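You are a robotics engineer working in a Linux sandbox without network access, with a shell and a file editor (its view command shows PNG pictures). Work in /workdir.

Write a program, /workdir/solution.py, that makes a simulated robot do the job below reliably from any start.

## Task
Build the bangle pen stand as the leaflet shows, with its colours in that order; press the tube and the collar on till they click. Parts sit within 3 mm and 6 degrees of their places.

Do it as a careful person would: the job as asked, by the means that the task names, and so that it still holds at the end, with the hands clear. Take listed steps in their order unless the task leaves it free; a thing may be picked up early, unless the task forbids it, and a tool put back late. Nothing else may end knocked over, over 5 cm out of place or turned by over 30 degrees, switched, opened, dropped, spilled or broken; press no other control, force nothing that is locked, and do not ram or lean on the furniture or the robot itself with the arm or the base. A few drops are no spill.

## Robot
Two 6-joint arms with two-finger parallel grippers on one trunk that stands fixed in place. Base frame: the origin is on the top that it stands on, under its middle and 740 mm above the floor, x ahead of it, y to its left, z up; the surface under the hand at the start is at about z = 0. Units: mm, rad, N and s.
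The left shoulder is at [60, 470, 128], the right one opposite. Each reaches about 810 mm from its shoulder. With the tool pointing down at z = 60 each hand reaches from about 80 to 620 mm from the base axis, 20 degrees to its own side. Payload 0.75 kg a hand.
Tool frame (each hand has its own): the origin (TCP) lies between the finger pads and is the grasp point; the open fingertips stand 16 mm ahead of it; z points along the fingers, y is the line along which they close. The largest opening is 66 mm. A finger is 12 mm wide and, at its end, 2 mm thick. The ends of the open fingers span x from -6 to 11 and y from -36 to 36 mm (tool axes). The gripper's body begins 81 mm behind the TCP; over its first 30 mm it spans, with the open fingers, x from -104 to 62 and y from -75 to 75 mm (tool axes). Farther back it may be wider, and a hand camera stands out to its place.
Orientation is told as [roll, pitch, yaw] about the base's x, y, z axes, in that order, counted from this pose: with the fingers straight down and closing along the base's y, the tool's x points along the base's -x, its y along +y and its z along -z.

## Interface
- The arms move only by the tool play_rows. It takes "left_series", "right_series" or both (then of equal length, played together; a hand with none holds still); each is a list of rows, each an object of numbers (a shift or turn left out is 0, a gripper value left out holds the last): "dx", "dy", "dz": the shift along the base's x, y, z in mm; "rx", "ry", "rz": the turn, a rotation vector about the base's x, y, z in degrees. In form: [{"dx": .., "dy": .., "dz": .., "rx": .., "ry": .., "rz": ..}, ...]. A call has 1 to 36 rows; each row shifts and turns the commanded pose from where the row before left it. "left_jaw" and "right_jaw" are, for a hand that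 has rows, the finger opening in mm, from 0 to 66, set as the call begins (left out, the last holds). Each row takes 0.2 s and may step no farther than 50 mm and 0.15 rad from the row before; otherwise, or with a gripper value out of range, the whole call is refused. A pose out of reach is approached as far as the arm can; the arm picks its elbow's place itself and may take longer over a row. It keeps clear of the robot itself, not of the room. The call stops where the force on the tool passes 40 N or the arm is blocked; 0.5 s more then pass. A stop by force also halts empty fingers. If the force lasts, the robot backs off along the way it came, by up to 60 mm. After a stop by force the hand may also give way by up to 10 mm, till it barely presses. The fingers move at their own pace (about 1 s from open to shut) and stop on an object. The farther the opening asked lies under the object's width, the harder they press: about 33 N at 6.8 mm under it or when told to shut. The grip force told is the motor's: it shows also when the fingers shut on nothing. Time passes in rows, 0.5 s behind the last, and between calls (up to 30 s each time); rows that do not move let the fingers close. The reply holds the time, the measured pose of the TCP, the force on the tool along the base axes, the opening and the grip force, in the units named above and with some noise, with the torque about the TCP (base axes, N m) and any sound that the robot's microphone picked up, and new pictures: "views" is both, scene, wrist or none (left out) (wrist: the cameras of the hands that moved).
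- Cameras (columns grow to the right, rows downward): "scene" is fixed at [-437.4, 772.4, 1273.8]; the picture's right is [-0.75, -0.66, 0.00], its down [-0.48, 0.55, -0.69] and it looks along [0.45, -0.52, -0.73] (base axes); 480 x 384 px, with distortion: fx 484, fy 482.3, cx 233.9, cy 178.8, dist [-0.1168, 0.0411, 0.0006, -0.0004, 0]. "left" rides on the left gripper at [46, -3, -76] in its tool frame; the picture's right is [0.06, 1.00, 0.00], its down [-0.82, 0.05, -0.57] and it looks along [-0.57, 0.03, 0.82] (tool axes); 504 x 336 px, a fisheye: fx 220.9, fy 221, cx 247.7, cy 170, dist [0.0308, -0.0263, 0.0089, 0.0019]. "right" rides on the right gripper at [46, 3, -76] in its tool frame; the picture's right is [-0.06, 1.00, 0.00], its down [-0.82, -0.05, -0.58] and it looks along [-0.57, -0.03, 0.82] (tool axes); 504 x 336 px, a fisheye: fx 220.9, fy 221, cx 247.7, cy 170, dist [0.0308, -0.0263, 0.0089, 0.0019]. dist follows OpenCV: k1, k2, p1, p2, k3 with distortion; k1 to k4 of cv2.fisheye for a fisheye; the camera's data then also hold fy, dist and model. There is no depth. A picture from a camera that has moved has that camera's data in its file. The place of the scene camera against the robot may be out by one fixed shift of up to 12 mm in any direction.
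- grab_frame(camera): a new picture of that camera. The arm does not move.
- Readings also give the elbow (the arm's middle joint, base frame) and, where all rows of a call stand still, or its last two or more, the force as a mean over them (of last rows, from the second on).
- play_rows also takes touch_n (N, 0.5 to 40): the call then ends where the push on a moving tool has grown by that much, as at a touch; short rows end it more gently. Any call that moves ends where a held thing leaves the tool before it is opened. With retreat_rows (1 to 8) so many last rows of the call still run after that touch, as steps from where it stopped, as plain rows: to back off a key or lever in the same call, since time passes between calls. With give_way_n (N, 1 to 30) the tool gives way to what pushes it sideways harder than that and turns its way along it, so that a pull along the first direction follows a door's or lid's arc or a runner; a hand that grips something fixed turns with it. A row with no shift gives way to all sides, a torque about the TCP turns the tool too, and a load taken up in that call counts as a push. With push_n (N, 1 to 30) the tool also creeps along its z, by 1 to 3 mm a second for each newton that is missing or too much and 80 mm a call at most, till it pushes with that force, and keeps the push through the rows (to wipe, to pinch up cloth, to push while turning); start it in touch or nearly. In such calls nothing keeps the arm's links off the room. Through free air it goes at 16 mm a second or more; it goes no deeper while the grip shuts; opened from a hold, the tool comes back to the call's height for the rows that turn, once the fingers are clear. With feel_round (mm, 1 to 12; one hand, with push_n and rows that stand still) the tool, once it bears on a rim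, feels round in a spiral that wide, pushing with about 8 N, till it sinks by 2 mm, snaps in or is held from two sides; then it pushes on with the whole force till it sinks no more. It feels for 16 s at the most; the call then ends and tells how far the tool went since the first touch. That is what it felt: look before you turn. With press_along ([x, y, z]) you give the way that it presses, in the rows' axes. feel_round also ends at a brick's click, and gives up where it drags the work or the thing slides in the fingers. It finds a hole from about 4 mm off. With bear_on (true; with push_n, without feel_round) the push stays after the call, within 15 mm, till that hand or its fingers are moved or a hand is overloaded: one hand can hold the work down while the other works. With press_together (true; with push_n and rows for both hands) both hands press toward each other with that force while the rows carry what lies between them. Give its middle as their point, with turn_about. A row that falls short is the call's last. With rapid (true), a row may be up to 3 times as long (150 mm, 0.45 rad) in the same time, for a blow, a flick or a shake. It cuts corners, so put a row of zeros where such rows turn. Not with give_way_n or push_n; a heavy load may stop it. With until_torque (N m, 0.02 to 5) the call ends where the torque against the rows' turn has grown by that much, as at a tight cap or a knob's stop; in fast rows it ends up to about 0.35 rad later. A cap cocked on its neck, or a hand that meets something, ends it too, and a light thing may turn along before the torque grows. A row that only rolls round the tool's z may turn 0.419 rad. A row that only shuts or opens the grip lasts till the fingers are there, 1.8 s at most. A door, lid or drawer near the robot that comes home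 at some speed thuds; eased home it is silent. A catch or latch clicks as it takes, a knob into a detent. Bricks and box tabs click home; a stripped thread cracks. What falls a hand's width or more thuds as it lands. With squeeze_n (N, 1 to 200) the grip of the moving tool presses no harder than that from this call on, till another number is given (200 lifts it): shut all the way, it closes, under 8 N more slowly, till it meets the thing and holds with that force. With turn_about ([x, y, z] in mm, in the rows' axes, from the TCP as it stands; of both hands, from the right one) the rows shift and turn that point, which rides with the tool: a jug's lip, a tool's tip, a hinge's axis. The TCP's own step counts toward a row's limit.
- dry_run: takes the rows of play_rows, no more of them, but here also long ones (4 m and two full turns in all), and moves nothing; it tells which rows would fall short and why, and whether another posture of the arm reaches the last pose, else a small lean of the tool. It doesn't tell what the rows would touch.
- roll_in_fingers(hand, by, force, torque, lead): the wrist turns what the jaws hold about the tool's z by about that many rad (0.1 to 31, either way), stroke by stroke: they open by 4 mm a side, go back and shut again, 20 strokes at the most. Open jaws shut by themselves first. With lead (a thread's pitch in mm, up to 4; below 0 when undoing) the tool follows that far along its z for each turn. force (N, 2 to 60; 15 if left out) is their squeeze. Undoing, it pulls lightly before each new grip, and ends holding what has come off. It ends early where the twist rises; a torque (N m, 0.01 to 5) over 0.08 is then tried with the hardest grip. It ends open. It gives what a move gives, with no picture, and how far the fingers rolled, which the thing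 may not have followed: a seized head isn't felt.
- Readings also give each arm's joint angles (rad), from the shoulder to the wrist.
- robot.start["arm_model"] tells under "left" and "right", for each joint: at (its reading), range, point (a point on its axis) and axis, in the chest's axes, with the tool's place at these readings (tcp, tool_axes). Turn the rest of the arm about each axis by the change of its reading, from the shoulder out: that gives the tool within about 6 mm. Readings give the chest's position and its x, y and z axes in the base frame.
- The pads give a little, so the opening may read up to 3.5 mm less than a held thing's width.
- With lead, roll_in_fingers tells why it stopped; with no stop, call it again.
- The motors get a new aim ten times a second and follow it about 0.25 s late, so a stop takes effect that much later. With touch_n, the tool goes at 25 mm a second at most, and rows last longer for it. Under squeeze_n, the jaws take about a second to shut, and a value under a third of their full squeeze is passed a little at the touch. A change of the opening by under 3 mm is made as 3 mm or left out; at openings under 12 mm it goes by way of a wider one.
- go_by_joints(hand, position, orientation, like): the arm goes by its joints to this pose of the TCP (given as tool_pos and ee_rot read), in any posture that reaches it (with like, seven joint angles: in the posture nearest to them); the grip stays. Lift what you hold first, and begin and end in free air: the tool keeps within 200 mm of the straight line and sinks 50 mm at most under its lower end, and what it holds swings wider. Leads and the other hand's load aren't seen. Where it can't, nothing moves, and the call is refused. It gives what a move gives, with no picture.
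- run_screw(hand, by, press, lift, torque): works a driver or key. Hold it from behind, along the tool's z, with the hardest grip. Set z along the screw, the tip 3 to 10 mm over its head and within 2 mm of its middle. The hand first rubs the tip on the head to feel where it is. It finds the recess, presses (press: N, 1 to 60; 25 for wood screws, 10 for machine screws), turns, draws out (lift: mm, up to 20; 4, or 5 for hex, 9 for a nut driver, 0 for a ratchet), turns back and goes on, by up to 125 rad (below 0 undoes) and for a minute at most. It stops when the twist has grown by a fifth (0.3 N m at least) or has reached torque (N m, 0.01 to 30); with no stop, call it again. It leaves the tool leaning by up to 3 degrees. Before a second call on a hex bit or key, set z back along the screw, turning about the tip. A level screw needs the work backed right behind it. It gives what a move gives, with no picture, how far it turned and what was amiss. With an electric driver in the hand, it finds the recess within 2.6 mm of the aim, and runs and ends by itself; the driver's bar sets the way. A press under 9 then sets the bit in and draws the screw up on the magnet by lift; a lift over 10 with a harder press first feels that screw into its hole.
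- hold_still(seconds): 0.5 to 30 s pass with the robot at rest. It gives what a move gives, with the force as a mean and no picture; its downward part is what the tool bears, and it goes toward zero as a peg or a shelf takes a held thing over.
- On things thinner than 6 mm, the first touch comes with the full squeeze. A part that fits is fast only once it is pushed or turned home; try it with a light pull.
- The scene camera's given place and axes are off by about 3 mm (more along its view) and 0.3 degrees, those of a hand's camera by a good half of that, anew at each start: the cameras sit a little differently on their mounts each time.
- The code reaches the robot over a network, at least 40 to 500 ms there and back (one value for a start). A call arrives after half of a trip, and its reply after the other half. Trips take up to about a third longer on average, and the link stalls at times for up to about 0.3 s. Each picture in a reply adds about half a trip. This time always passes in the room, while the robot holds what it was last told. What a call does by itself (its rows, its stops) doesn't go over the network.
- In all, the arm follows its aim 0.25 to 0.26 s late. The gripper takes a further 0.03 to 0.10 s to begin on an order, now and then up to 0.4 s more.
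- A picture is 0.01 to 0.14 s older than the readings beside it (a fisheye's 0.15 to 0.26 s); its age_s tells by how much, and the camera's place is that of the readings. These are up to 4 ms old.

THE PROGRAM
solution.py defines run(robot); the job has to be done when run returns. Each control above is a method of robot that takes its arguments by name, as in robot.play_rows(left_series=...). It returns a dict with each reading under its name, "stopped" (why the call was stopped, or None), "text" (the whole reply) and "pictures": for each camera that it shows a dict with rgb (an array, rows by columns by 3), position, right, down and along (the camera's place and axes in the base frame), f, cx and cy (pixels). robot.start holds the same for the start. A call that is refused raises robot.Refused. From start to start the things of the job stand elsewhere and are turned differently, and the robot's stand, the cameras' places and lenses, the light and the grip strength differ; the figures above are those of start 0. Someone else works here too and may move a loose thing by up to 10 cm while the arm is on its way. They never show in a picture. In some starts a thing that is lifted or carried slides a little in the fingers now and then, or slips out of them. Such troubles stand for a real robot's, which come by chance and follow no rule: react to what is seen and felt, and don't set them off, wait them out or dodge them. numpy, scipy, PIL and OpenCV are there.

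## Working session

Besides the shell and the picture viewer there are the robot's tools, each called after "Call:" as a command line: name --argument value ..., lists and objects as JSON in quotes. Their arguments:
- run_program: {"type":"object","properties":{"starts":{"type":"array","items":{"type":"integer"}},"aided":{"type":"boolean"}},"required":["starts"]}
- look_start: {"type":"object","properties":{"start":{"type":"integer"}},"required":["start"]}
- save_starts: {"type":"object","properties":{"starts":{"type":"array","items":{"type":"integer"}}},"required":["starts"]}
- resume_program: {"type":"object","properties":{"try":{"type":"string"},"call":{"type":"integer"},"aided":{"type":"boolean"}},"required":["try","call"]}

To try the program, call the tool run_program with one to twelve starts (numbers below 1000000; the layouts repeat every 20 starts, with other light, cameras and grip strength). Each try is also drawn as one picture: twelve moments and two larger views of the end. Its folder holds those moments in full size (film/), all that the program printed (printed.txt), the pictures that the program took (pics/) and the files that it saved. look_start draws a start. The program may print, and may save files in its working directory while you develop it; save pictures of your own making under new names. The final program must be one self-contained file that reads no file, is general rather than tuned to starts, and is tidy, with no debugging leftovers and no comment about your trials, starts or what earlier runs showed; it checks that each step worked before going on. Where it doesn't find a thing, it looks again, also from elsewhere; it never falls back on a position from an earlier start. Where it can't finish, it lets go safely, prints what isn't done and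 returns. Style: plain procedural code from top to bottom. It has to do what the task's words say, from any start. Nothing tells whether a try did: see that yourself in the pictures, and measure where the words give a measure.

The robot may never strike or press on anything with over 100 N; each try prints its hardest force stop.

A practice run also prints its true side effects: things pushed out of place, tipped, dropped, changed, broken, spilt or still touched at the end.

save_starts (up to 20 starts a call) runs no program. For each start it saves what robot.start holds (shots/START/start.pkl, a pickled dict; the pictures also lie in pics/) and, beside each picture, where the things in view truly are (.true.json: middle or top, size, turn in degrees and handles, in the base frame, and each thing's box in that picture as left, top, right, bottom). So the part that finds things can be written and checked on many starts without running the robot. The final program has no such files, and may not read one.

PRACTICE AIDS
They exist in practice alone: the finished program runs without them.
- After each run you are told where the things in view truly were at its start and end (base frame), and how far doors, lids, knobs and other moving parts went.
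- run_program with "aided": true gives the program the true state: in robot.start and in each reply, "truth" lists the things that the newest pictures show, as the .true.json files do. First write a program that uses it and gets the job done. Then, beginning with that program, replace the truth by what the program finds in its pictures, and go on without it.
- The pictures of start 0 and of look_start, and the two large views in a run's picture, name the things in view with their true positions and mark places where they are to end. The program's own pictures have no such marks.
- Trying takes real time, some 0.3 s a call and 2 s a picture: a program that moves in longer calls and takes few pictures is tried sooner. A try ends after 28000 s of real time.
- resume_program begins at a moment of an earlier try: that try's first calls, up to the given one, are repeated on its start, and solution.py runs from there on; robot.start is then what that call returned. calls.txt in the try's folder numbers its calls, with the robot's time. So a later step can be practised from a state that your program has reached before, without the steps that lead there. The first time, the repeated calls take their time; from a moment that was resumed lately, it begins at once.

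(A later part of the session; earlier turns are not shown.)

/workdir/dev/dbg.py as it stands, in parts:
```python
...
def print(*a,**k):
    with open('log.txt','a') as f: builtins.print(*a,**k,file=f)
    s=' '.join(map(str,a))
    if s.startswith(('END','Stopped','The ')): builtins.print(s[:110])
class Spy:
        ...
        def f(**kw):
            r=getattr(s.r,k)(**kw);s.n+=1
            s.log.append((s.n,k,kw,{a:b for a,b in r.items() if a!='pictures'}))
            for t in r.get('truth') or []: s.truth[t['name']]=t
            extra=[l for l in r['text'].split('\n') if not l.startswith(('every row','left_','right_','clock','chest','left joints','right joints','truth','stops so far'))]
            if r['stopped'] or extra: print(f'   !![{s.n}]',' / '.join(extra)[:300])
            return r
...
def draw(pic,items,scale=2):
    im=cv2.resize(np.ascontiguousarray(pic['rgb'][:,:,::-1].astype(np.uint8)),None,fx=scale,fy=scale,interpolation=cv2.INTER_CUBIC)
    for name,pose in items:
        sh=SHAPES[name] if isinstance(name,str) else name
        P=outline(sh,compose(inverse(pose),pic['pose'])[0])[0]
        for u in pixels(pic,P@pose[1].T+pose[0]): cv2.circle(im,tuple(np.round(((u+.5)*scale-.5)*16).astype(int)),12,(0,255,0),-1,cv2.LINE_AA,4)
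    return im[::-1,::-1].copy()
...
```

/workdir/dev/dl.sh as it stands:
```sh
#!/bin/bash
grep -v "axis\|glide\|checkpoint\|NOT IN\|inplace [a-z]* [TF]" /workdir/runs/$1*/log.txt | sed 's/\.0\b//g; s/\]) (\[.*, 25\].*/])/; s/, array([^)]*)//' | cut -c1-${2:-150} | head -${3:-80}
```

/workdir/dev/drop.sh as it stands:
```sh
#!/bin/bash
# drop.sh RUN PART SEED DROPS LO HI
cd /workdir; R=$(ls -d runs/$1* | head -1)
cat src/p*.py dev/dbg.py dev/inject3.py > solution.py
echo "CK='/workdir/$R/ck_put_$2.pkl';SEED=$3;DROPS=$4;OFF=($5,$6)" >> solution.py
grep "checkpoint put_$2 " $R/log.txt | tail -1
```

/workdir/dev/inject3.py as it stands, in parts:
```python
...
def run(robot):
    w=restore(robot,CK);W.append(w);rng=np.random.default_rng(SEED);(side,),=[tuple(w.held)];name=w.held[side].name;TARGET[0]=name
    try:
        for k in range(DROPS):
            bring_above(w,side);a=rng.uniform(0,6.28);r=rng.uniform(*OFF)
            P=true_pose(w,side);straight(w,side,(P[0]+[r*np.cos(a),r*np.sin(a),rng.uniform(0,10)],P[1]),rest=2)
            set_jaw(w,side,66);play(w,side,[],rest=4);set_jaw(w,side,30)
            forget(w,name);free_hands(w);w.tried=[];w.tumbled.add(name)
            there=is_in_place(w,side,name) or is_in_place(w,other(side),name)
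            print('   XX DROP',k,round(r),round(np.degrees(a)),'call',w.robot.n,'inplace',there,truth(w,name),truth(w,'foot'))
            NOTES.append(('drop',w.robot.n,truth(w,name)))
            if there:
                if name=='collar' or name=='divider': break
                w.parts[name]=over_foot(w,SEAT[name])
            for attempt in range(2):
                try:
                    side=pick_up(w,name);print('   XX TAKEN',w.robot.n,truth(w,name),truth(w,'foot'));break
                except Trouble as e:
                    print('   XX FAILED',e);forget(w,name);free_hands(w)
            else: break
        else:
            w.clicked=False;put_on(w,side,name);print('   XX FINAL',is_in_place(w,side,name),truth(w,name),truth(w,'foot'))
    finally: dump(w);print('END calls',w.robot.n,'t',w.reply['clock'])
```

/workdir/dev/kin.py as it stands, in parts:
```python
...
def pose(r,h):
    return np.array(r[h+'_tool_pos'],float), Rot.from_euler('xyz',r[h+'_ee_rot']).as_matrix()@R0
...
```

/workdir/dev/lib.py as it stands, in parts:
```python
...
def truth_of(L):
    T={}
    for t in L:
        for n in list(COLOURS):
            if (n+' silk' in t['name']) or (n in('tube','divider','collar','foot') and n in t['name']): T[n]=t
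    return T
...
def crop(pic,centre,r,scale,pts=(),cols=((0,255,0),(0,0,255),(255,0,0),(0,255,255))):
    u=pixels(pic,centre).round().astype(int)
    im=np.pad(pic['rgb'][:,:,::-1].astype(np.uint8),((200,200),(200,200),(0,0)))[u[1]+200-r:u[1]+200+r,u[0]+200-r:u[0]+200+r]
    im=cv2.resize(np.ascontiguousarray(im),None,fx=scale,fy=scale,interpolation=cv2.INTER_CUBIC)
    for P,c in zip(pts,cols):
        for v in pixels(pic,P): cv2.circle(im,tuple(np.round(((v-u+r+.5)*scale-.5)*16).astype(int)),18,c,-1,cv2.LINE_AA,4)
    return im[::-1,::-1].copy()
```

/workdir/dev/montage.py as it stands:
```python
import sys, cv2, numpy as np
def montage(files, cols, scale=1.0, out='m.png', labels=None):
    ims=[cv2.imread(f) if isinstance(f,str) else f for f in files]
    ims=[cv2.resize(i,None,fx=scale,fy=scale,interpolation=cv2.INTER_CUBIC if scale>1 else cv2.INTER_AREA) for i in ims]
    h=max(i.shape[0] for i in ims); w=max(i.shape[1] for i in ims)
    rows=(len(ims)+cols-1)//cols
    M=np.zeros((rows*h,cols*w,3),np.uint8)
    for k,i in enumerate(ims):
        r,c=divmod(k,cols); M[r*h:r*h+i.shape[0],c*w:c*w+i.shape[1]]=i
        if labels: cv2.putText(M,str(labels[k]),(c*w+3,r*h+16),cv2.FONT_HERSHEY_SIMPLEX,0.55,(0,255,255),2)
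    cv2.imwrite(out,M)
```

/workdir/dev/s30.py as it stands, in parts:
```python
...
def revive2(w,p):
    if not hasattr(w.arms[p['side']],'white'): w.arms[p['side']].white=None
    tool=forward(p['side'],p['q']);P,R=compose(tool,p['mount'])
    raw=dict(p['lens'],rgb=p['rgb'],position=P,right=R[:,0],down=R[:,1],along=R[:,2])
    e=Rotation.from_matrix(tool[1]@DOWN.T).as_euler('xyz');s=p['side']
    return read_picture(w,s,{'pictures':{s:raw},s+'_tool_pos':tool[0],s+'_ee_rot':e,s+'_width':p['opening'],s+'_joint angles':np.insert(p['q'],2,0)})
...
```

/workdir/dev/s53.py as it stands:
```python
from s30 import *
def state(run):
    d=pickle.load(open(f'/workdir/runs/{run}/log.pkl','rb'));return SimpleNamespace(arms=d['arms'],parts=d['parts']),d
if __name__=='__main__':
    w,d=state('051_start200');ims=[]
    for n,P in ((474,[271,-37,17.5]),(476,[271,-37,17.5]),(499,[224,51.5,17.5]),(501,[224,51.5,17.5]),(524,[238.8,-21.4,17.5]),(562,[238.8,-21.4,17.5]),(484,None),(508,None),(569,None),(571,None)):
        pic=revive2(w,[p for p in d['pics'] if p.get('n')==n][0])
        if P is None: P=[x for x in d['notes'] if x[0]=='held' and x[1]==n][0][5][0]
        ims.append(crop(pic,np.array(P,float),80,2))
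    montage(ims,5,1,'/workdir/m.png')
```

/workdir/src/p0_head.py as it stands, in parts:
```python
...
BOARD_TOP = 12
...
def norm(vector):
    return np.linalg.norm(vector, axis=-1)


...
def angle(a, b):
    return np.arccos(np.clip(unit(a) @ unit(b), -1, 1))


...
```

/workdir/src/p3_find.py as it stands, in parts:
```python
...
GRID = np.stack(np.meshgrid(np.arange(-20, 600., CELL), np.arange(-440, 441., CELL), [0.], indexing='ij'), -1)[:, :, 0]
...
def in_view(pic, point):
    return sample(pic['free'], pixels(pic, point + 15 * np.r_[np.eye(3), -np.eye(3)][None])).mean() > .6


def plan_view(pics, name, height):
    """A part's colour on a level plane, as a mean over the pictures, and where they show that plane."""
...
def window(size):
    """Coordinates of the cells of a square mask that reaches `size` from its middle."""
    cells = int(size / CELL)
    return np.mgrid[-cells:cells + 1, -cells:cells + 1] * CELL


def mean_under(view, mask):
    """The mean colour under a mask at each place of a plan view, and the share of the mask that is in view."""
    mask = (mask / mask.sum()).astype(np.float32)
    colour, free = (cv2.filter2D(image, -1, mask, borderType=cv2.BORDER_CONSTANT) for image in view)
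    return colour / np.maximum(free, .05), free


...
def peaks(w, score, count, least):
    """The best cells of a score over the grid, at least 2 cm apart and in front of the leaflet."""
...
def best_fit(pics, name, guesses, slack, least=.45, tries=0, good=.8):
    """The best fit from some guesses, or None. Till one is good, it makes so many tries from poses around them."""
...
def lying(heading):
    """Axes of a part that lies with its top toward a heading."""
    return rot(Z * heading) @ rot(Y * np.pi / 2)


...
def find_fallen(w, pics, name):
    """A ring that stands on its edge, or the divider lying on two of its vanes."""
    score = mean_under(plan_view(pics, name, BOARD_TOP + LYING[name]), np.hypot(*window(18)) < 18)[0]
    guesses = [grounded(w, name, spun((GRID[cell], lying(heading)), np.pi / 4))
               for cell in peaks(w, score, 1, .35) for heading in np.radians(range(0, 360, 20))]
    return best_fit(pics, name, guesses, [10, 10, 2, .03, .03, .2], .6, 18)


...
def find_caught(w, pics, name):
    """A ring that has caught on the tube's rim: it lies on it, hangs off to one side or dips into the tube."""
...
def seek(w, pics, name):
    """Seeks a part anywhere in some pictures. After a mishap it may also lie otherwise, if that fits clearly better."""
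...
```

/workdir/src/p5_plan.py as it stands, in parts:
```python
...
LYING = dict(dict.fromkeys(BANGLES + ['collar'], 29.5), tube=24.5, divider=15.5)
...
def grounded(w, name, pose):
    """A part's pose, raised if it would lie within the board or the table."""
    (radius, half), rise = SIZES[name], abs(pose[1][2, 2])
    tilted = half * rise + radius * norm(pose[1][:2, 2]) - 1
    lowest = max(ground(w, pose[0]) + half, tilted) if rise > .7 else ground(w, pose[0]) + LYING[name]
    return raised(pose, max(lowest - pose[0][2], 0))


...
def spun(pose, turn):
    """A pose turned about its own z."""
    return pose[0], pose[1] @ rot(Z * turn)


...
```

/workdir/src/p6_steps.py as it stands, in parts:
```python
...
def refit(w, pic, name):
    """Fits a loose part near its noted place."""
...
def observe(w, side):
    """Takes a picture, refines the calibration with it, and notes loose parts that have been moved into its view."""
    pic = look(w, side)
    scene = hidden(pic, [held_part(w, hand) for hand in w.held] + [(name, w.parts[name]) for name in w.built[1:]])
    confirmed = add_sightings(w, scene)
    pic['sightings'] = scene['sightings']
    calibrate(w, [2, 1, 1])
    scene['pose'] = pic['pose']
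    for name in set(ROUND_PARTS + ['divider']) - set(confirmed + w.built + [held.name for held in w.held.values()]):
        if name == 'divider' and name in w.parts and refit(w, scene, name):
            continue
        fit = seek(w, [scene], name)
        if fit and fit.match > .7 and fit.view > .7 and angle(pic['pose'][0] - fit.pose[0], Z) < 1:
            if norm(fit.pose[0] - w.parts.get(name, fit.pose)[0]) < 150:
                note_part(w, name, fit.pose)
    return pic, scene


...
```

```bash
cd /workdir; dev/dl.sh 054 130 300 | tail -n +71 | grep "XX\|SEARCH f\|None\|!!" | uniq; python - <<'E'
p='src/p6_steps.py';s=open(p).read()
s=s.replace('''        if name == 'divider' and name in w.parts and refit(w, scene, name):
            continue
        fit = seek(w, [scene], name)
''','''        fit = name == 'divider' and name in w.parts and refit(w, scene, name)
        if fit and fit.match > .75:
            continue
        fit = seek(w, [scene], name)
''')
open(p,'w').write(s)
E
cd dev; cat > s55.py <<'E'
from s53 import *
w,d=state('054_start200');w.tumbled={'divider'};ims=[]
for n in (335,340,346,349,352,354):
    pic=revive2(w,[p for p in d['pics'] if p.get('n')==n][0]);f=seek(w,[pic],'divider')
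    print(n,f and (f.pose[0],f.pose[1][:,2],round(f.match,2),round(f.view,2)))
    ims.append(draw(pic,[('divider',f.pose)] if f else [],1))
montage(ims,3,1,'/workdir/m.png')
E
python s55.py
```

```text
   XX DROP 3 10 360 call 526 inplace False ([235, -44, 28], 90, -42, [-3, 59])
  SEARCH found 529 [235.8 -40.8  27.4] ax[37.9 43.  -0.2] ([235, -44, 28], 90, -42, [-3, 59])
   XX TAKEN 562 ([339, -6, 159], 56, 59, [115, 203])
   !![566] heard: thud
   XX DROP 4 14 157 call 576 inplace False ([375, -35, 28], 90, 46, [-3, 59])
   XX TAKEN 607 ([342, -2, 169], 31, 30, [118, 220])
   !![610] heard: thud
   XX DROP 5 7 304 call 620 inplace False ([214, 105, 28], 90, 49, [-3, 59])
  SEARCH found 630 [208.4 119.1  17.1] ax[ 43.8 -36.9  -1.4] ([214, 105, 28], 90, 49, [-3, 59])
  [635] refit divider None ([214, 105, 28], 90, 49, [-3, 59])
  SEARCH found 638 [213.6 108.3  27.7] ax[ 43.6 -37.2   0.6] ([214, 105, 28], 90, 49, [-3, 59])
   XX TAKEN 670 ([342, -6, 163], 33, -149, [112, 214])
   XX FINAL True ([303, 41, 84], 0, 179, [38, 130])
335 None
340 None
346 None
349 None
352 (array([217.84, 118.65,  27.93]), array([ 0.99, -0.17, -0.  ]), np.float64(0.85), np.float64(0.99))
354 (array([218.06, 119.53,  29.02]), array([ 0.99, -0.17,  0.  ]), np.float64(0.9), np.float64(0.99))
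```

View /workdir/m.png

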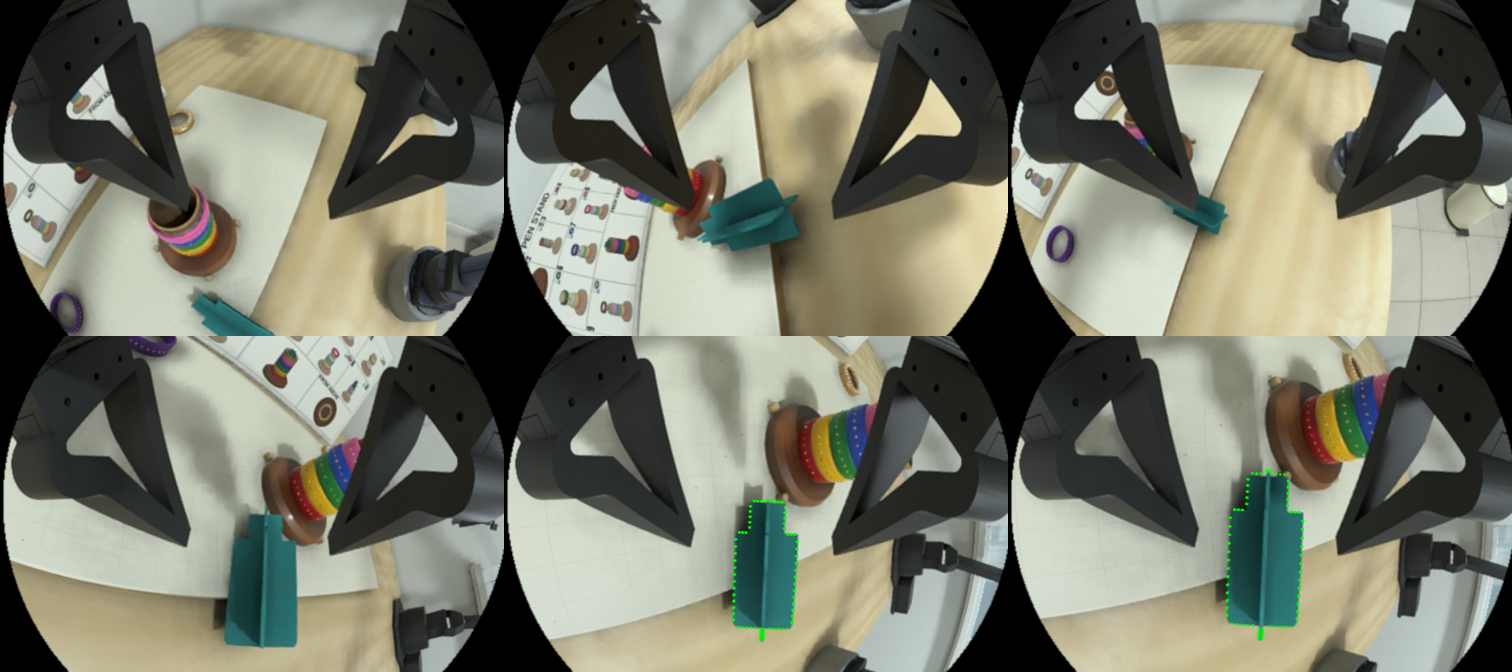

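```bash
cd /workdir/dev; cat > s56.py <<'E'
from s53 import *
import lib
w,d=state('054_start200');w.tumbled={'divider'}
def ff(w,pics,name,size,tries):
    score = mean_under(plan_view(pics, name, BOARD_TOP + LYING[name]), np.hypot(*window(size)) < size)[0]
    guesses = [grounded(w, name, spun((GRID[cell], lying(heading)), np.pi / 4))
               for cell in peaks(w, score, 1, .3) for heading in np.radians(range(0, 360, 20))]
    return best_fit(pics, name, guesses, [10, 10, 2, .03, .03, .2], .6, tries)
drops=[(x[1],x[2]) for x in d['notes'] if x[0]=='drop'];held=[x[1] for x in d['notes'] if x[0]=='held']
res={}
for n0,T in drops:
    n1=min(h for h in held if h>n0)
    for p in d['pics']:
        if n0-8<=p['n']<n1:
            pic=revive2(w,p)
            if not in_view(pic,np.array(T[0])): continue
            for key in ((18,18),(40,18),(40,54),(18,54)):
                f=ff(w,[pic],'divider',*key)
                res.setdefault(key,[]).append('-' if not f else 'o' if norm(f.pose[0]-T[0])<8 else 'X')
for k,v in res.items(): print(k,''.join(v))
E
OMP_NUM_THREADS=1 python s56.py
```

```text
(18, 18) X--o--oo-o---o--oo---o------ooo
(40, 18) XXoooooo-ooo-oo--ooo--oo-X--ooo
(40, 54) XXoooooo-ooo-ooo-ooo-ooo-X--ooo
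(18, 54) X--o-Xoo-o---o--oo---o---X--ooo
```

```bash
cd /workdir; python - <<'E'
p='src/p3_find.py';s=open(p).read()
s=s.replace('''    score = mean_under(plan_view(pics, name, BOARD_TOP + LYING[name]), np.hypot(*window(18)) < 18)[0]
''','''    size = 40 if name == 'divider' else 18
    score = mean_under(plan_view(pics, name, BOARD_TOP + LYING[name]), np.hypot(*window(size)) < size)[0]
''')
s=s.replace("for cell in peaks(w, score, 1, .35) for heading","for cell in peaks(w, score, 1, .3) for heading").replace("[10, 10, 2, .03, .03, .2], .6, 18)","[10, 10, 2, .03, .03, .2], .6, 36)")
open(p,'w').write(s)
E
sed -i "s/if name=='collar' or name=='divider': break/if name not in BANGLES: break/" dev/inject3.py; dev/drop.sh 048_start176 tube 6 6 6 35
```

```text
== checkpoint put_tube call 80 t 228.2
```

Call:
resume_program --try "048_start176" --call 80 --aided true

```text
start 176: the program ran to its end; ended at 1056 s after 311 calls; force stops 0; side effects: none; picture: runs/055_start176/film.png
truly, at the start (base frame, mm): red silk bangle middle [253.0, 210.0, 20.0], turned -90.0 degrees; yellow silk bangle middle [110.0, -51.0, 8.0], turned 93.0 degrees; green silk bangle middle [272.0, -155.0, 20.0], turned 1.0 degrees; blue silk bangle middle [155.0, 238.0, 20.0], turned 19.0 degrees; pink silk bangle middle [189.0, -212.0, 20.0], turned 71.0 degrees; card divider middle [351.0, -85.0, 58.0], turned -93.0 degrees; card tube middle [401.0, -3.0, 37.0], turned 176.0 degrees; pearl collar middle [411.0, -229.0, 18.0], turned 28.0 degrees; purple silk bangle middle [363.0, 190.0, 20.0], turned -90.0 degrees; round foot middle [253.0, -10.0, 25.0], turned -90.0 degrees; cream work board middle [293.0, -10.0, 10.0], turned -90.0 degrees; pen stand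 leaflet middle [576.0, -9.0, 133.0], turned -90.0 degrees
truly, at the end (base frame, mm): red silk bangle middle [253.0, 210.0, 20.0], turned -90.0 degrees; yellow silk bangle middle [104.0, -54.0, 8.0], turned 95.0 degrees; green silk bangle middle [272.0, -155.0, 20.0], turned 1.0 degrees; blue silk bangle middle [155.0, 238.0, 20.0], turned 19.0 degrees; pink silk bangle middle [189.0, -212.0, 20.0], turned 71.0 degrees; card divider middle [315.0, -250.0, 58.0], turned -120.0 degrees; card tube middle [253.0, -10.0, 71.0], turned -151.0 degrees; pearl collar middle [411.0, -229.0, 18.0], turned 28.0 degrees; round foot middle [253.0, -10.0, 25.0], turned -90.0 degrees; cream work board middle [293.0, -10.0, 10.0], turned -90.0 degrees; purple silk bangle middle [363.0, 190.0, 20.0], turned -90.0 degrees; pen stand leaflet middle [576.0, -9.0, 133.0], turned -90.0 degrees
END calls 391 t 1055.4
```

```bash
cd /workdir; dev/dl.sh 055 140 300 | grep "XX\|SEARCH f\|None\|!!\|reach" | uniq | head -60
```

```text
   XX DROP 0 16 194 call 93 inplace False ([172, 184, 36], 90, 91, [2, 70])
  SEARCH found 100 [169.7 184.   36.4] ax[-57.3  -1.5   0.1] ([172, 184, 36], 90, 91, [2, 70])
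  reach left tube lean 90
   XX TAKEN 130 ([340, 7, 120], 55, -169, [68, 171])
   XX DROP 1 35 135 call 143 inplace False ([184, 71, 36], 90, -137, [7, 65])
  SEARCH found 148 [181.6  70.   35.9] ax[-39.   41.9   0.2] ([184, 71, 36], 90, -137, [7, 65])
  reach left tube lean 90
   XX TAKEN 178 ([226, 6, 124], 34, -44, [72, 177])
   XX DROP 2 16 243 call 191 inplace False ([212, -83, 44], 102, -12, [2, 86])
  SEARCH found 200 [208.7 -84.   43.2] ax[-28.1 -48.6 -11.6] ([212, -83, 44], 102, -12, [2, 86])
  reach right tube lean 102
   XX TAKEN 229 ([282, 1, 123], 38, 175, [69, 178])
   XX DROP 3 8 44 call 241 inplace False ([324, 26, 45], 103, 99, [2, 87])
  SEARCH found 245 [320.4  24.4  44.8] ax[ 49.1  25.7 -14.6] ([324, 26, 45], 103, 99, [2, 87])
  reach right tube lean 105
  reach left tube lean 100
   XX TAKEN 280 ([343, 6, 126], 35, 21, [72, 180])
   XX DROP 4 34 3 call 293 inplace False ([354, -19, 36], 90, 80, [2, 70])
  SEARCH found 296 [350.3 -21.1  34.6] ax[56.5 -9.8  0.4] ([354, -19, 36], 90, 80, [2, 70])
  reach right tube lean 90
   XX TAKEN 325 ([343, 0, 122], 55, 110, [70, 173])
   XX DROP 5 7 283 call 338 inplace False ([300, -67, 46], 104, -88, [8, 83])
  SEARCH found 342 [297.4 -68.9  43.4] ax[ 35.3 -42.8 -14.5] ([300, -67, 46], 104, -88, [8, 83])
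  reach right tube lean 120
   XX TAKEN 373 ([344, 3, 129], 56, -64, [81, 177])
   XX FINAL True ([253, -10, 71], 0, -151, [29, 113])
```

```bash
cd /workdir; grep "checkpoint put_pink" runs/048_start176/log.txt; dev/drop.sh 048_start176 collar 7 8 5 24
```

```text
== checkpoint put_pink call 278 t 574.0
== checkpoint put_collar call 345 t 693.4
```

Call:
resume_program --try "048_start176" --call 345 --aided true

```text
start 176: the program ran to its end; ended at 1688 s after 387 calls; force stops 0; side effects: none; picture: runs/056_start176/film.png
truly, at the start (base frame, mm): red silk bangle middle [253.0, 210.0, 20.0], turned -90.0 degrees; yellow silk bangle middle [110.0, -51.0, 8.0], turned 93.0 degrees; green silk bangle middle [272.0, -155.0, 20.0], turned 1.0 degrees; blue silk bangle middle [155.0, 238.0, 20.0], turned 19.0 degrees; pink silk bangle middle [189.0, -212.0, 20.0], turned 71.0 degrees; card divider middle [351.0, -85.0, 58.0], turned -93.0 degrees; card tube middle [401.0, -3.0, 37.0], turned 176.0 degrees; pearl collar middle [411.0, -229.0, 18.0], turned 28.0 degrees; purple silk bangle middle [363.0, 190.0, 20.0], turned -90.0 degrees; round foot middle [253.0, -10.0, 25.0], turned -90.0 degrees; cream work board middle [293.0, -10.0, 10.0], turned -90.0 degrees; pen stand leaflet middle [576.0, -9.0, 133.0], turned -90.0 degrees
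truly, at the end (base frame, mm): red silk bangle middle [253.0, -9.0, 36.0], turned -109.0 degrees; yellow silk bangle middle [254.0, -7.0, 51.0], turned 42.0 degrees; green silk bangle middle [254.0, -9.0, 66.0], turned 11.0 degrees; blue silk bangle middle [254.0, -8.0, 81.0], turned 17.0 degrees; pink silk bangle middle [254.0, -8.0, 96.0], turned 85.0 degrees; card divider middle [254.0, -8.0, 84.0], turned -86.0 degrees; card tube middle [254.0, -8.0, 70.0], turned -50.0 degrees; pearl collar middle [254.0, -8.0, 111.0], turned -76.0 degrees; round foot middle [254.0, -8.0, 25.0], turned -90.0 degrees; cream work board middle [293.0, -10.0, 10.0], turned -90.0 degrees; purple silk bangle middle [363.0, 190.0, 20.0], turned -90.0 degrees; pen stand leaflet middle [576.0, -9.0, 133.0], turned -90.0 degrees; thin bangle middle [306.0, 670.0, 18.0], turned -90.0 degrees; thin bangle middle [208.0, 670.0, 18.0], turned -90.0 degrees; bangle rest middle [208.0, 670.0, 8.0], turned -90.0 degrees
END calls 732 t 1688.3
```

```bash
cd /workdir; dev/dl.sh 056 140 300 | grep "XX\|SEARCH f\|None\|!!\|reach\|handover" | uniq -c | cut -c6- | head -60;  dev/drop.sh 048_start176 pink 8 7 3 14
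```

```text
 1    XX DROP 0 22 225 call 357 inplace False ([238, -26, 110], 64, -46, [80, 141])
 1   reach right collar lean 0
 1    XX TAKEN 370 ([240, -23, 164], 64, -47, [134, 195])
 1    XX DROP 1 11 81 call 383 inplace False ([259, 3, 121], 27, -16, [99, 144])
 1   reach left collar lean 0
 1    XX TAKEN 395 ([258, 3, 172], 27, -16, [150, 195])
 1    XX DROP 2 21 2 call 407 inplace False ([341, -1, 18], 180, -172, [12, 23])
 1   SEARCH found 409 [338.   -4.2  19. ] ax[-0.1 -0.  57.3] ([341, -1, 18], 180, -172, [12, 23])
 1   reach right collar lean 14
 1   handover right
 1    XX hand_over there is no room to take the collar
 1    XX FAILED there is no room to take the collar
 1   reach right collar lean 7
 1   handover right
 1    XX TAKEN 470 ([342, 3, 178], 73, -168, [137, 218])
 1    !![473] heard: thud
 1    XX DROP 3 11 168 call 482 inplace False ([174, -16, 18], 180, 43, [12, 23])
 1   reach right collar lean 21
 1   handover right
 1    XX TAKEN 512 ([340, 3, 167], 75, 14, [125, 208])
 1    XX DROP 4 13 92 call 524 inplace False ([190, 41, 22], 171, 122, [10, 33])
 2   reach right collar lean 7
 1   reach right collar lean 35
 1   reach left collar lean 49
 1   reach left collar lean 21
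 1   handover left
 1    XX TAKEN 567 ([341, 7, 122], 82, 97, [92, 153])
 1    XX DROP 5 24 199 call 580 inplace False ([178, -36, 18], 180, 48, [12, 23])
 1   reach left collar lean 14
 1   handover left
 1    XX TAKEN 612 ([348, 2, 173], 74, -160, [133, 214])
 1    XX DROP 6 24 224 call 625 inplace False ([167, -54, 18], 180, -49, [12, 23])
 1   reach left collar lean 7
 1   handover left
 1    XX TAKEN 655 ([341, 5, 165], 74, -8, [126, 204])
 1    XX DROP 7 17 58 call 667 inplace False ([278, 68, 18], 180, -80, [12, 23])
 1   reach left collar lean 14
 1   handover left
 1    XX TAKEN 702 ([345, 6, 167], 75, -163, [126, 208])
 1    !![723] heard: pop
 1    !![724] heard: snap
 1    XX FINAL True ([254, -8, 111], 0, -76, [105, 116])
== checkpoint put_pink call 278 t 574.0
```

Call:
resume_program --try "048_start176" --call 278 --aided true

```text
start 176: the program ran to its end; ended at 1095 s after 204 calls; force stops 0; side effects: none; picture: runs/057_start176/film.png
truly, at the start (base frame, mm): red silk bangle middle [253.0, 210.0, 20.0], turned -90.0 degrees; yellow silk bangle middle [110.0, -51.0, 8.0], turned 93.0 degrees; green silk bangle middle [272.0, -155.0, 20.0], turned 1.0 degrees; blue silk bangle middle [155.0, 238.0, 20.0], turned 19.0 degrees; pink silk bangle middle [189.0, -212.0, 20.0], turned 71.0 degrees; card divider middle [351.0, -85.0, 58.0], turned -93.0 degrees; card tube middle [401.0, -3.0, 37.0], turned 176.0 degrees; pearl collar middle [411.0, -229.0, 18.0], turned 28.0 degrees; purple silk bangle middle [363.0, 190.0, 20.0], turned -90.0 degrees; round foot middle [253.0, -10.0, 25.0], turned -90.0 degrees; cream work board middle [293.0, -10.0, 10.0], turned -90.0 degrees; pen stand leaflet middle [576.0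, -9.0, 133.0], turned -90.0 degrees
truly, at the end (base frame, mm): red silk bangle middle [253.0, -10.0, 36.0], turned -109.0 degrees; yellow silk bangle middle [253.0, -8.0, 51.0], turned 42.0 degrees; green silk bangle middle [253.0, -9.0, 66.0], turned 11.0 degrees; blue silk bangle middle [253.0, -8.0, 81.0], turned 18.0 degrees; pink silk bangle middle [253.0, -10.0, 96.0], turned 123.0 degrees; card divider middle [315.0, -250.0, 58.0], turned -120.0 degrees; card tube middle [253.0, -9.0, 70.0], turned -50.0 degrees; pearl collar middle [411.0, -229.0, 18.0], turned 28.0 degrees; round foot middle [253.0, -9.0, 25.0], turned -89.0 degrees; cream work board middle [293.0, -10.0, 10.0], turned -90.0 degrees; purple silk bangle middle [363.0, 190.0, 20.0], turned -90.0 degrees; pen stand leaflet middle [576.0, -9.0, 133.0], turned -90.0 degrees; thin bangle middle [306.0, 670.0, 18.0], turned -90.0 degrees; thin bangle middle [208.0, 670.0, 18.0], turned -90.0 degrees; bangle rest middle [208.0, 670.0, 8.0], turned -90.0 degrees
END calls 482 t 1094.8
```

```bash
cd /workdir; dev/dl.sh 057 140 300 | grep "XX\|SEARCH f\|None\|!!\|reach\|handover" | uniq -c | cut -c6- | head -60
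```

```text
 1    XX DROP 0 14 118 call 291 inplace True ([250, -1, 111], 37, 77, [82, 140])
 1   reach right pink lean 0
 1   [295] refit pink None ([250, -1, 111], 37, 77, [82, 140])
 1   reach left pink lean 0
 1    XX TAKEN 308 ([251, -3, 162], 37, 78, [133, 192])
 1    XX DROP 1 13 284 call 321 inplace False ([255, -23, 111], 37, 125, [82, 140])
 1   reach right pink lean 0
 1    XX TAKEN 333 ([254, -21, 163], 37, 124, [134, 192])
 1    XX DROP 2 7 158 call 346 inplace False ([239, -5, 111], 40, 138, [81, 141])
 1   reach left pink lean 0
 1    XX TAKEN 358 ([240, -4, 163], 41, 139, [133, 194])
 1    XX DROP 3 6 172 call 370 inplace False ([241, -5, 111], 39, -125, [81, 141])
 1   reach right pink lean 0
 1    XX TAKEN 381 ([242, -6, 165], 39, -126, [135, 196])
 1    XX DROP 4 5 66 call 393 inplace True ([257, -1, 111], 36, 175, [82, 140])
 1   reach right pink lean 0
 1   reach left pink lean 0
 1    XX TAKEN 410 ([257, -3, 163], 35, 174, [135, 191])
 1    XX DROP 5 6 152 call 422 inplace False ([146, 46, 17], 159, -68, [-3, 38])
 1   SEARCH found 424 [141.8  47.3  11.7] ax[-16.9  -0.9  54.7] ([146, 46, 17], 159, -68, [-3, 38])
 1   reach right pink lean 0
 1    XX TAKEN 436 ([147, 48, 71], 159, -68, [50, 91])
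 1    XX DROP 6 10 217 call 448 inplace False ([206, -94, 20], 0, -24, [12, 27])
 1   reach right pink lean 0
 1    XX TAKEN 462 ([209, -92, 73], 1, -24, [65, 81])
 1    XX FINAL True ([253, -10, 96], 0, 123, [88, 103])
```

```bash
cd /workdir; tail -n 32 runs/056_start176/log.txt | sed 's/\.0\b//g' | cut -c1-210; grep -h "heard" runs/*/log.txt | sed 's/.*heard/heard/' | sort | uniq -c; grep -l "pop" runs/*/log.txt
```

```text
  [670] refit collar ('[274.8  65.1  15.9] ax[-0.  -0.1 57.3]', array([ 0.1,  0.1, -1.6]), 0.87, 0.99) ([278, 68, 18], 180, -80, [12, 23])
  [672] refit collar ('[274.7  65.2  18.7] ax[ 0.   0.  57.3]', array([-0. ,  0.3,  1.2]), 0.89, 0.99) ([278, 68, 18], 180, -80, [12, 23])
   [680] glide -3.6 [-1.3 -1.5 -3.6]
   closed [681] tcp [275.   66.6  28.8] lag [-5.4  5.9 -5.9] F [-3.1, 4.9, 5.4] w 57.3 13.4
  [683] held l collar [-3.9  3.4 11.9] ax[ 40.9  -0.9 -40.1] m0.75 v0.89 | rel [23.8 78.6 69.7] ax[-14.1 -25.   49.6] w 57.3 ([277, 70, 71], 177, -85, [64, 78])
  handover left
  [686] held l collar [-3.3  1.1  8.3] ax[-11.9   0.2  56. ] m0.87 v0.89 | rel [ 89.7  13.  168.4] ax[ 24.3 -49.7  14.7] w 57.3 ([343, 3, 169], 75, -163, [128, 209])
   [695] glide -0.9 [-0.5  0.8  0.1]
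   closed [696] tcp [347.1  -9.9 171. ] lag [ -0.1  -0.5 -16. ] F [-5.4, -6.3, 0.6] w 57.6 15.5
  [700] held r collar [-1.5  1.  12.9] ax[ -0.6   0.3 -57.3] m0.91 v0.87 | rel [ 93.6  14.6 167.5] ax[ 25.3 -49.4  14.1] w 57.6 ([345, 6, 167], 75, -163, [127, 208])
   XX TAKEN 702 ([345, 6, 167], 75, -163, [126, 208]) ([254, -9, 25], 0, -90, [12, 38])
== checkpoint put_collar call 702 t 1635
  [705] held r collar [-3.3  0.4 11.3] ax[ -0.9   0.5 -57.3] m0.90 v0.86 | rel [  0.2   2.6 158.3] ax[-0.4 -0.4 57.3] w 57.3 ([252, -7, 157], 1, -73, [150, 163])
   axis [0.9 0.7]
   [713] glide 1.2 [-0.3  0.4  1.2]
  [714] held r collar [-3.5  0.5 12.2] ax[ -9.9   0.  -56.4] m0.73 v0.82 | rel [  0.3   1.1 127.9] ax[ 2.5  6.7 56.8] w 57.3 ([253, -9, 127], 7, -74, [117, 138])
   axis [0.6 1.2]
  [715] held r collar [-3.4  0.5 12. ] ax[-10.    0.  -56.4] m0.74 v0.83 | rel [  0.1   0.7 128.1] ax[ 2.6  6.9 56.8] w 57.3 ([252, -9, 127], 7, -73, [117, 138])
   axis [0.5 1.3]
   [720] glide 1.4 [ 0.4 -0.1  1.4]
  [721] held r collar [-3.4  0.5 12. ] ax[-12.9  -0.2 -55.8] m0.80 v0.81 | rel [  0.7   0.9 128.9] ax[ 0.6  1.6 57.3] w 57.3 ([253, -9, 128], 2, -74, [121, 135])
   axis [0.5 1.5]
   !![723] heard: pop
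   !![724] heard: snap
   [724] glide 16.4 [ 0.5  0.8 16.4]
  [725] held r collar [-3.2  0.4 11.1] ax[-22.   -1.5 -52.9] m0.85 v0.80 | rel [  0.6   1.6 127.4] ax[ 4.4  8.6 56.5] w 57.3 ([253, -8, 126], 10, -74, [114, 139])
   [727] glide -8.5 [ 0.5  0.8 -8.5]
   [727] glide 0 [0.5 0.8 0. ]
   axis [0.8 1.9]
  [732] inplace collar True [  1.3   1.7 111.1] [0.3 0.2 0. ] m0.72 v0.99 ([254, -8, 111], 0, -76, [105, 116]) ([254, -8, 25], 0, -90, [12, 38])
   XX FINAL True ([254, -8, 111], 0, -76, [105, 116]) ([254, -8, 25], 0, -90, [12, 38])
END calls 732 t 1688.3
      1 heard: pop
    129 heard: snap
     18 heard: thud
runs/056_start176/log.txt
```

```bash
cd /workdir/dev; cat > s57.py <<'E'
from s53 import *
import multiprocessing as mp,re
def one(run):
    try: w,d=state(run)
    except Exception: return []
    out=[]
    for m in re.finditer(r'\[(\d+)\] inplace (pink|blue) (\w+) \S+ \(\[[^\]]*, (\S+)\], (\d+)',open(f'/workdir/runs/{run}/log.txt').read()):
        n,name=int(m[1]),m[2];ps=[p for p in d['pics'] if p.get('n')==n]
        if not ps or float(m[4])<75: continue
        pic=revive2(w,ps[0]);f=find_caught(w,[dict(pic,whole=pic)],name)
        out.append((run,n,name,m[3],float(m[4]),int(m[5]),f and (round(f.pose[0][2]),round(np.degrees(angle(f.pose[1][:,2],Z))),round(float(f.match),2))))
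    return out
if __name__=='__main__':
    runs=[r for r in sorted(r.split('/')[-2] for r in glob.glob('/workdir/runs/*/log.pkl')) if int(r[:3])>=32]
    with mp.Pool() as P: R=sum(P.map(one,runs,1),[])
    seated=[r for r in R if r[4]<100]
    print(len(seated),'seated; fits:',[(r[2][0],)+r[6] for r in seated if r[6]])
    print(*[r for r in R if r[4]>=100],sep='\n')
E
OMP_NUM_THREADS=1 python s57.py
```

```text
66 seated; fits: []
('057_start176', 288, 'pink', 'False', 111.0, 37, (111, 36, 0.82))
('057_start176', 291, 'pink', 'True', 111.0, 37, (110, 42, 0.8))
('057_start176', 318, 'pink', 'False', 111.0, 37, (113, 36, 0.93))
('057_start176', 321, 'pink', 'False', 111.0, 37, (112, 38, 0.91))
('057_start176', 343, 'pink', 'False', 111.0, 40, (113, 40, 0.84))
('057_start176', 346, 'pink', 'False', 111.0, 40, (111, 40, 0.7))
('057_start176', 367, 'pink', 'False', 111.0, 39, (110, 41, 0.65))
('057_start176', 370, 'pink', 'False', 111.0, 39, (115, 38, 0.83))
('057_start176', 390, 'pink', 'False', 111.0, 36, (114, 38, 0.81))
('057_start176', 393, 'pink', 'True', 111.0, 36, (111, 36, 0.77))
```

```bash
cd /workdir/dev; cat > s58.py <<'E'
from s53 import *
w,d=state('056_start176');ims=[]
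for n,k,kw,r in d['log']:
    if 698<=n<=728 and 'right_tool_pos' in r:
        T=truth_of(r.get('truth') or [])
        print(n,r['right_tool_pos'],r['right_wrist_force'],[(k[:3],T[k]['centre'],T[k]['tilt']) for k in ('tube','divider','foot') if k in T] if kw.get('views')!='none' else '')
for n in (705,714,721,725):
    pic=revive2(w,[p for p in d['pics'] if p.get('n')==n][0]);P=[x for x in d['notes'] if x[0]=='held' and x[1]==n][0][5][0]
    ims.append(crop(pic,np.array(P,float),95,2))
montage(ims,4,1,'/workdir/m.png')
E
python s58.py | sed 's/\.0\b//g' | tail -26
```

```text
703 [323.2, -145.6, 271] [-5.6, -6.7, -4.4] 
704 [248.8, -9.1, 172.7] [4.2, 12.2, 2.7] 
705 [248.8, -9.1, 172.8] [4.2, 11.3, 2.6] [('tub', [254, -9, 70], 0), ('div', [255, -9, 84], 0), ('foo', [254, -9, 25], 0)]
706 [248.5, -13.8, 173.8] [4.8, 13.1, 2.9] 
707 [250.4, -13.2, 167.8] [-1.2, -3.5, 0.5] 
708 [250.6, -11.5, 162.6] [0.5, 0.5, 2.7] 
709 [248.7, -10.7, 156.1] [0.9, 1.1, 2.5] 
710 [248.7, -10.7, 149.9] [0.9, 1.1, 3.4] 
711 [250.5, -11.1, 145.7] [0.5, 3.2, 8.1] 
712 [250.1, -10, 143.4] [2.3, 5.1, 10.3] 
713 [249.2, -10.9, 143.2] [4.8, 10.1, 1.9] 
714 [249, -11, 143.2] [4.1, 9.6, 2.1] [('tub', [254, -9, 70], 0), ('div', [254, -9, 84], 0), ('foo', [254, -9, 25], 0)]
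715 [248.8, -11.3, 143.2] [3.3, 7, 1.7] [('tub', [254, -9, 70], 0), ('div', [254, -9, 84], 0), ('foo', [254, -9, 25], 0)]
716 [249.4, -14, 150.7] [4.5, 10.7, 0.6] 
717 [250.3, -12.4, 146.2] [0.3, 0.7, 3.8] 
718 [250, -12, 144.9] [0.9, -0.1, 7.6] 
719 [249.6, -12.5, 144] [3.3, 6.5, 1.3] 
720 [249.4, -12.7, 143.8] [4.5, 8.3, 4.3] 
721 [249.1, -12.8, 143.7] [4.4, 7.1, 3.4] [('tub', [254, -9, 70], 0), ('div', [254, -8, 84], 0), ('foo', [254, -9, 25], 0)]
722 [249.4, -12, 143.4] [1, -2.9, 13.1] 
723 [249.8, -9.9, 142.3] [0.6, 0.5, 15.8] 
724 [249.5, -11.8, 141.6] [4.9, 9.7, 9.9] 
725 [249.2, -12.1, 141.3] [3.4, 4.6, 6] [('tub', [254, -9, 70], 0), ('div', [254, -8, 84], 0), ('foo', [254, -9, 25], 0)]
726 [247.7, -15.6, 126.1] [-1.1, -5.3, 11.8] 
727 [249.7, -11.6, 123.7] [-2.1, -6.3, 4.4] 
728 [250, -11.3, 124] [1, 1.6, 0.5] 
```

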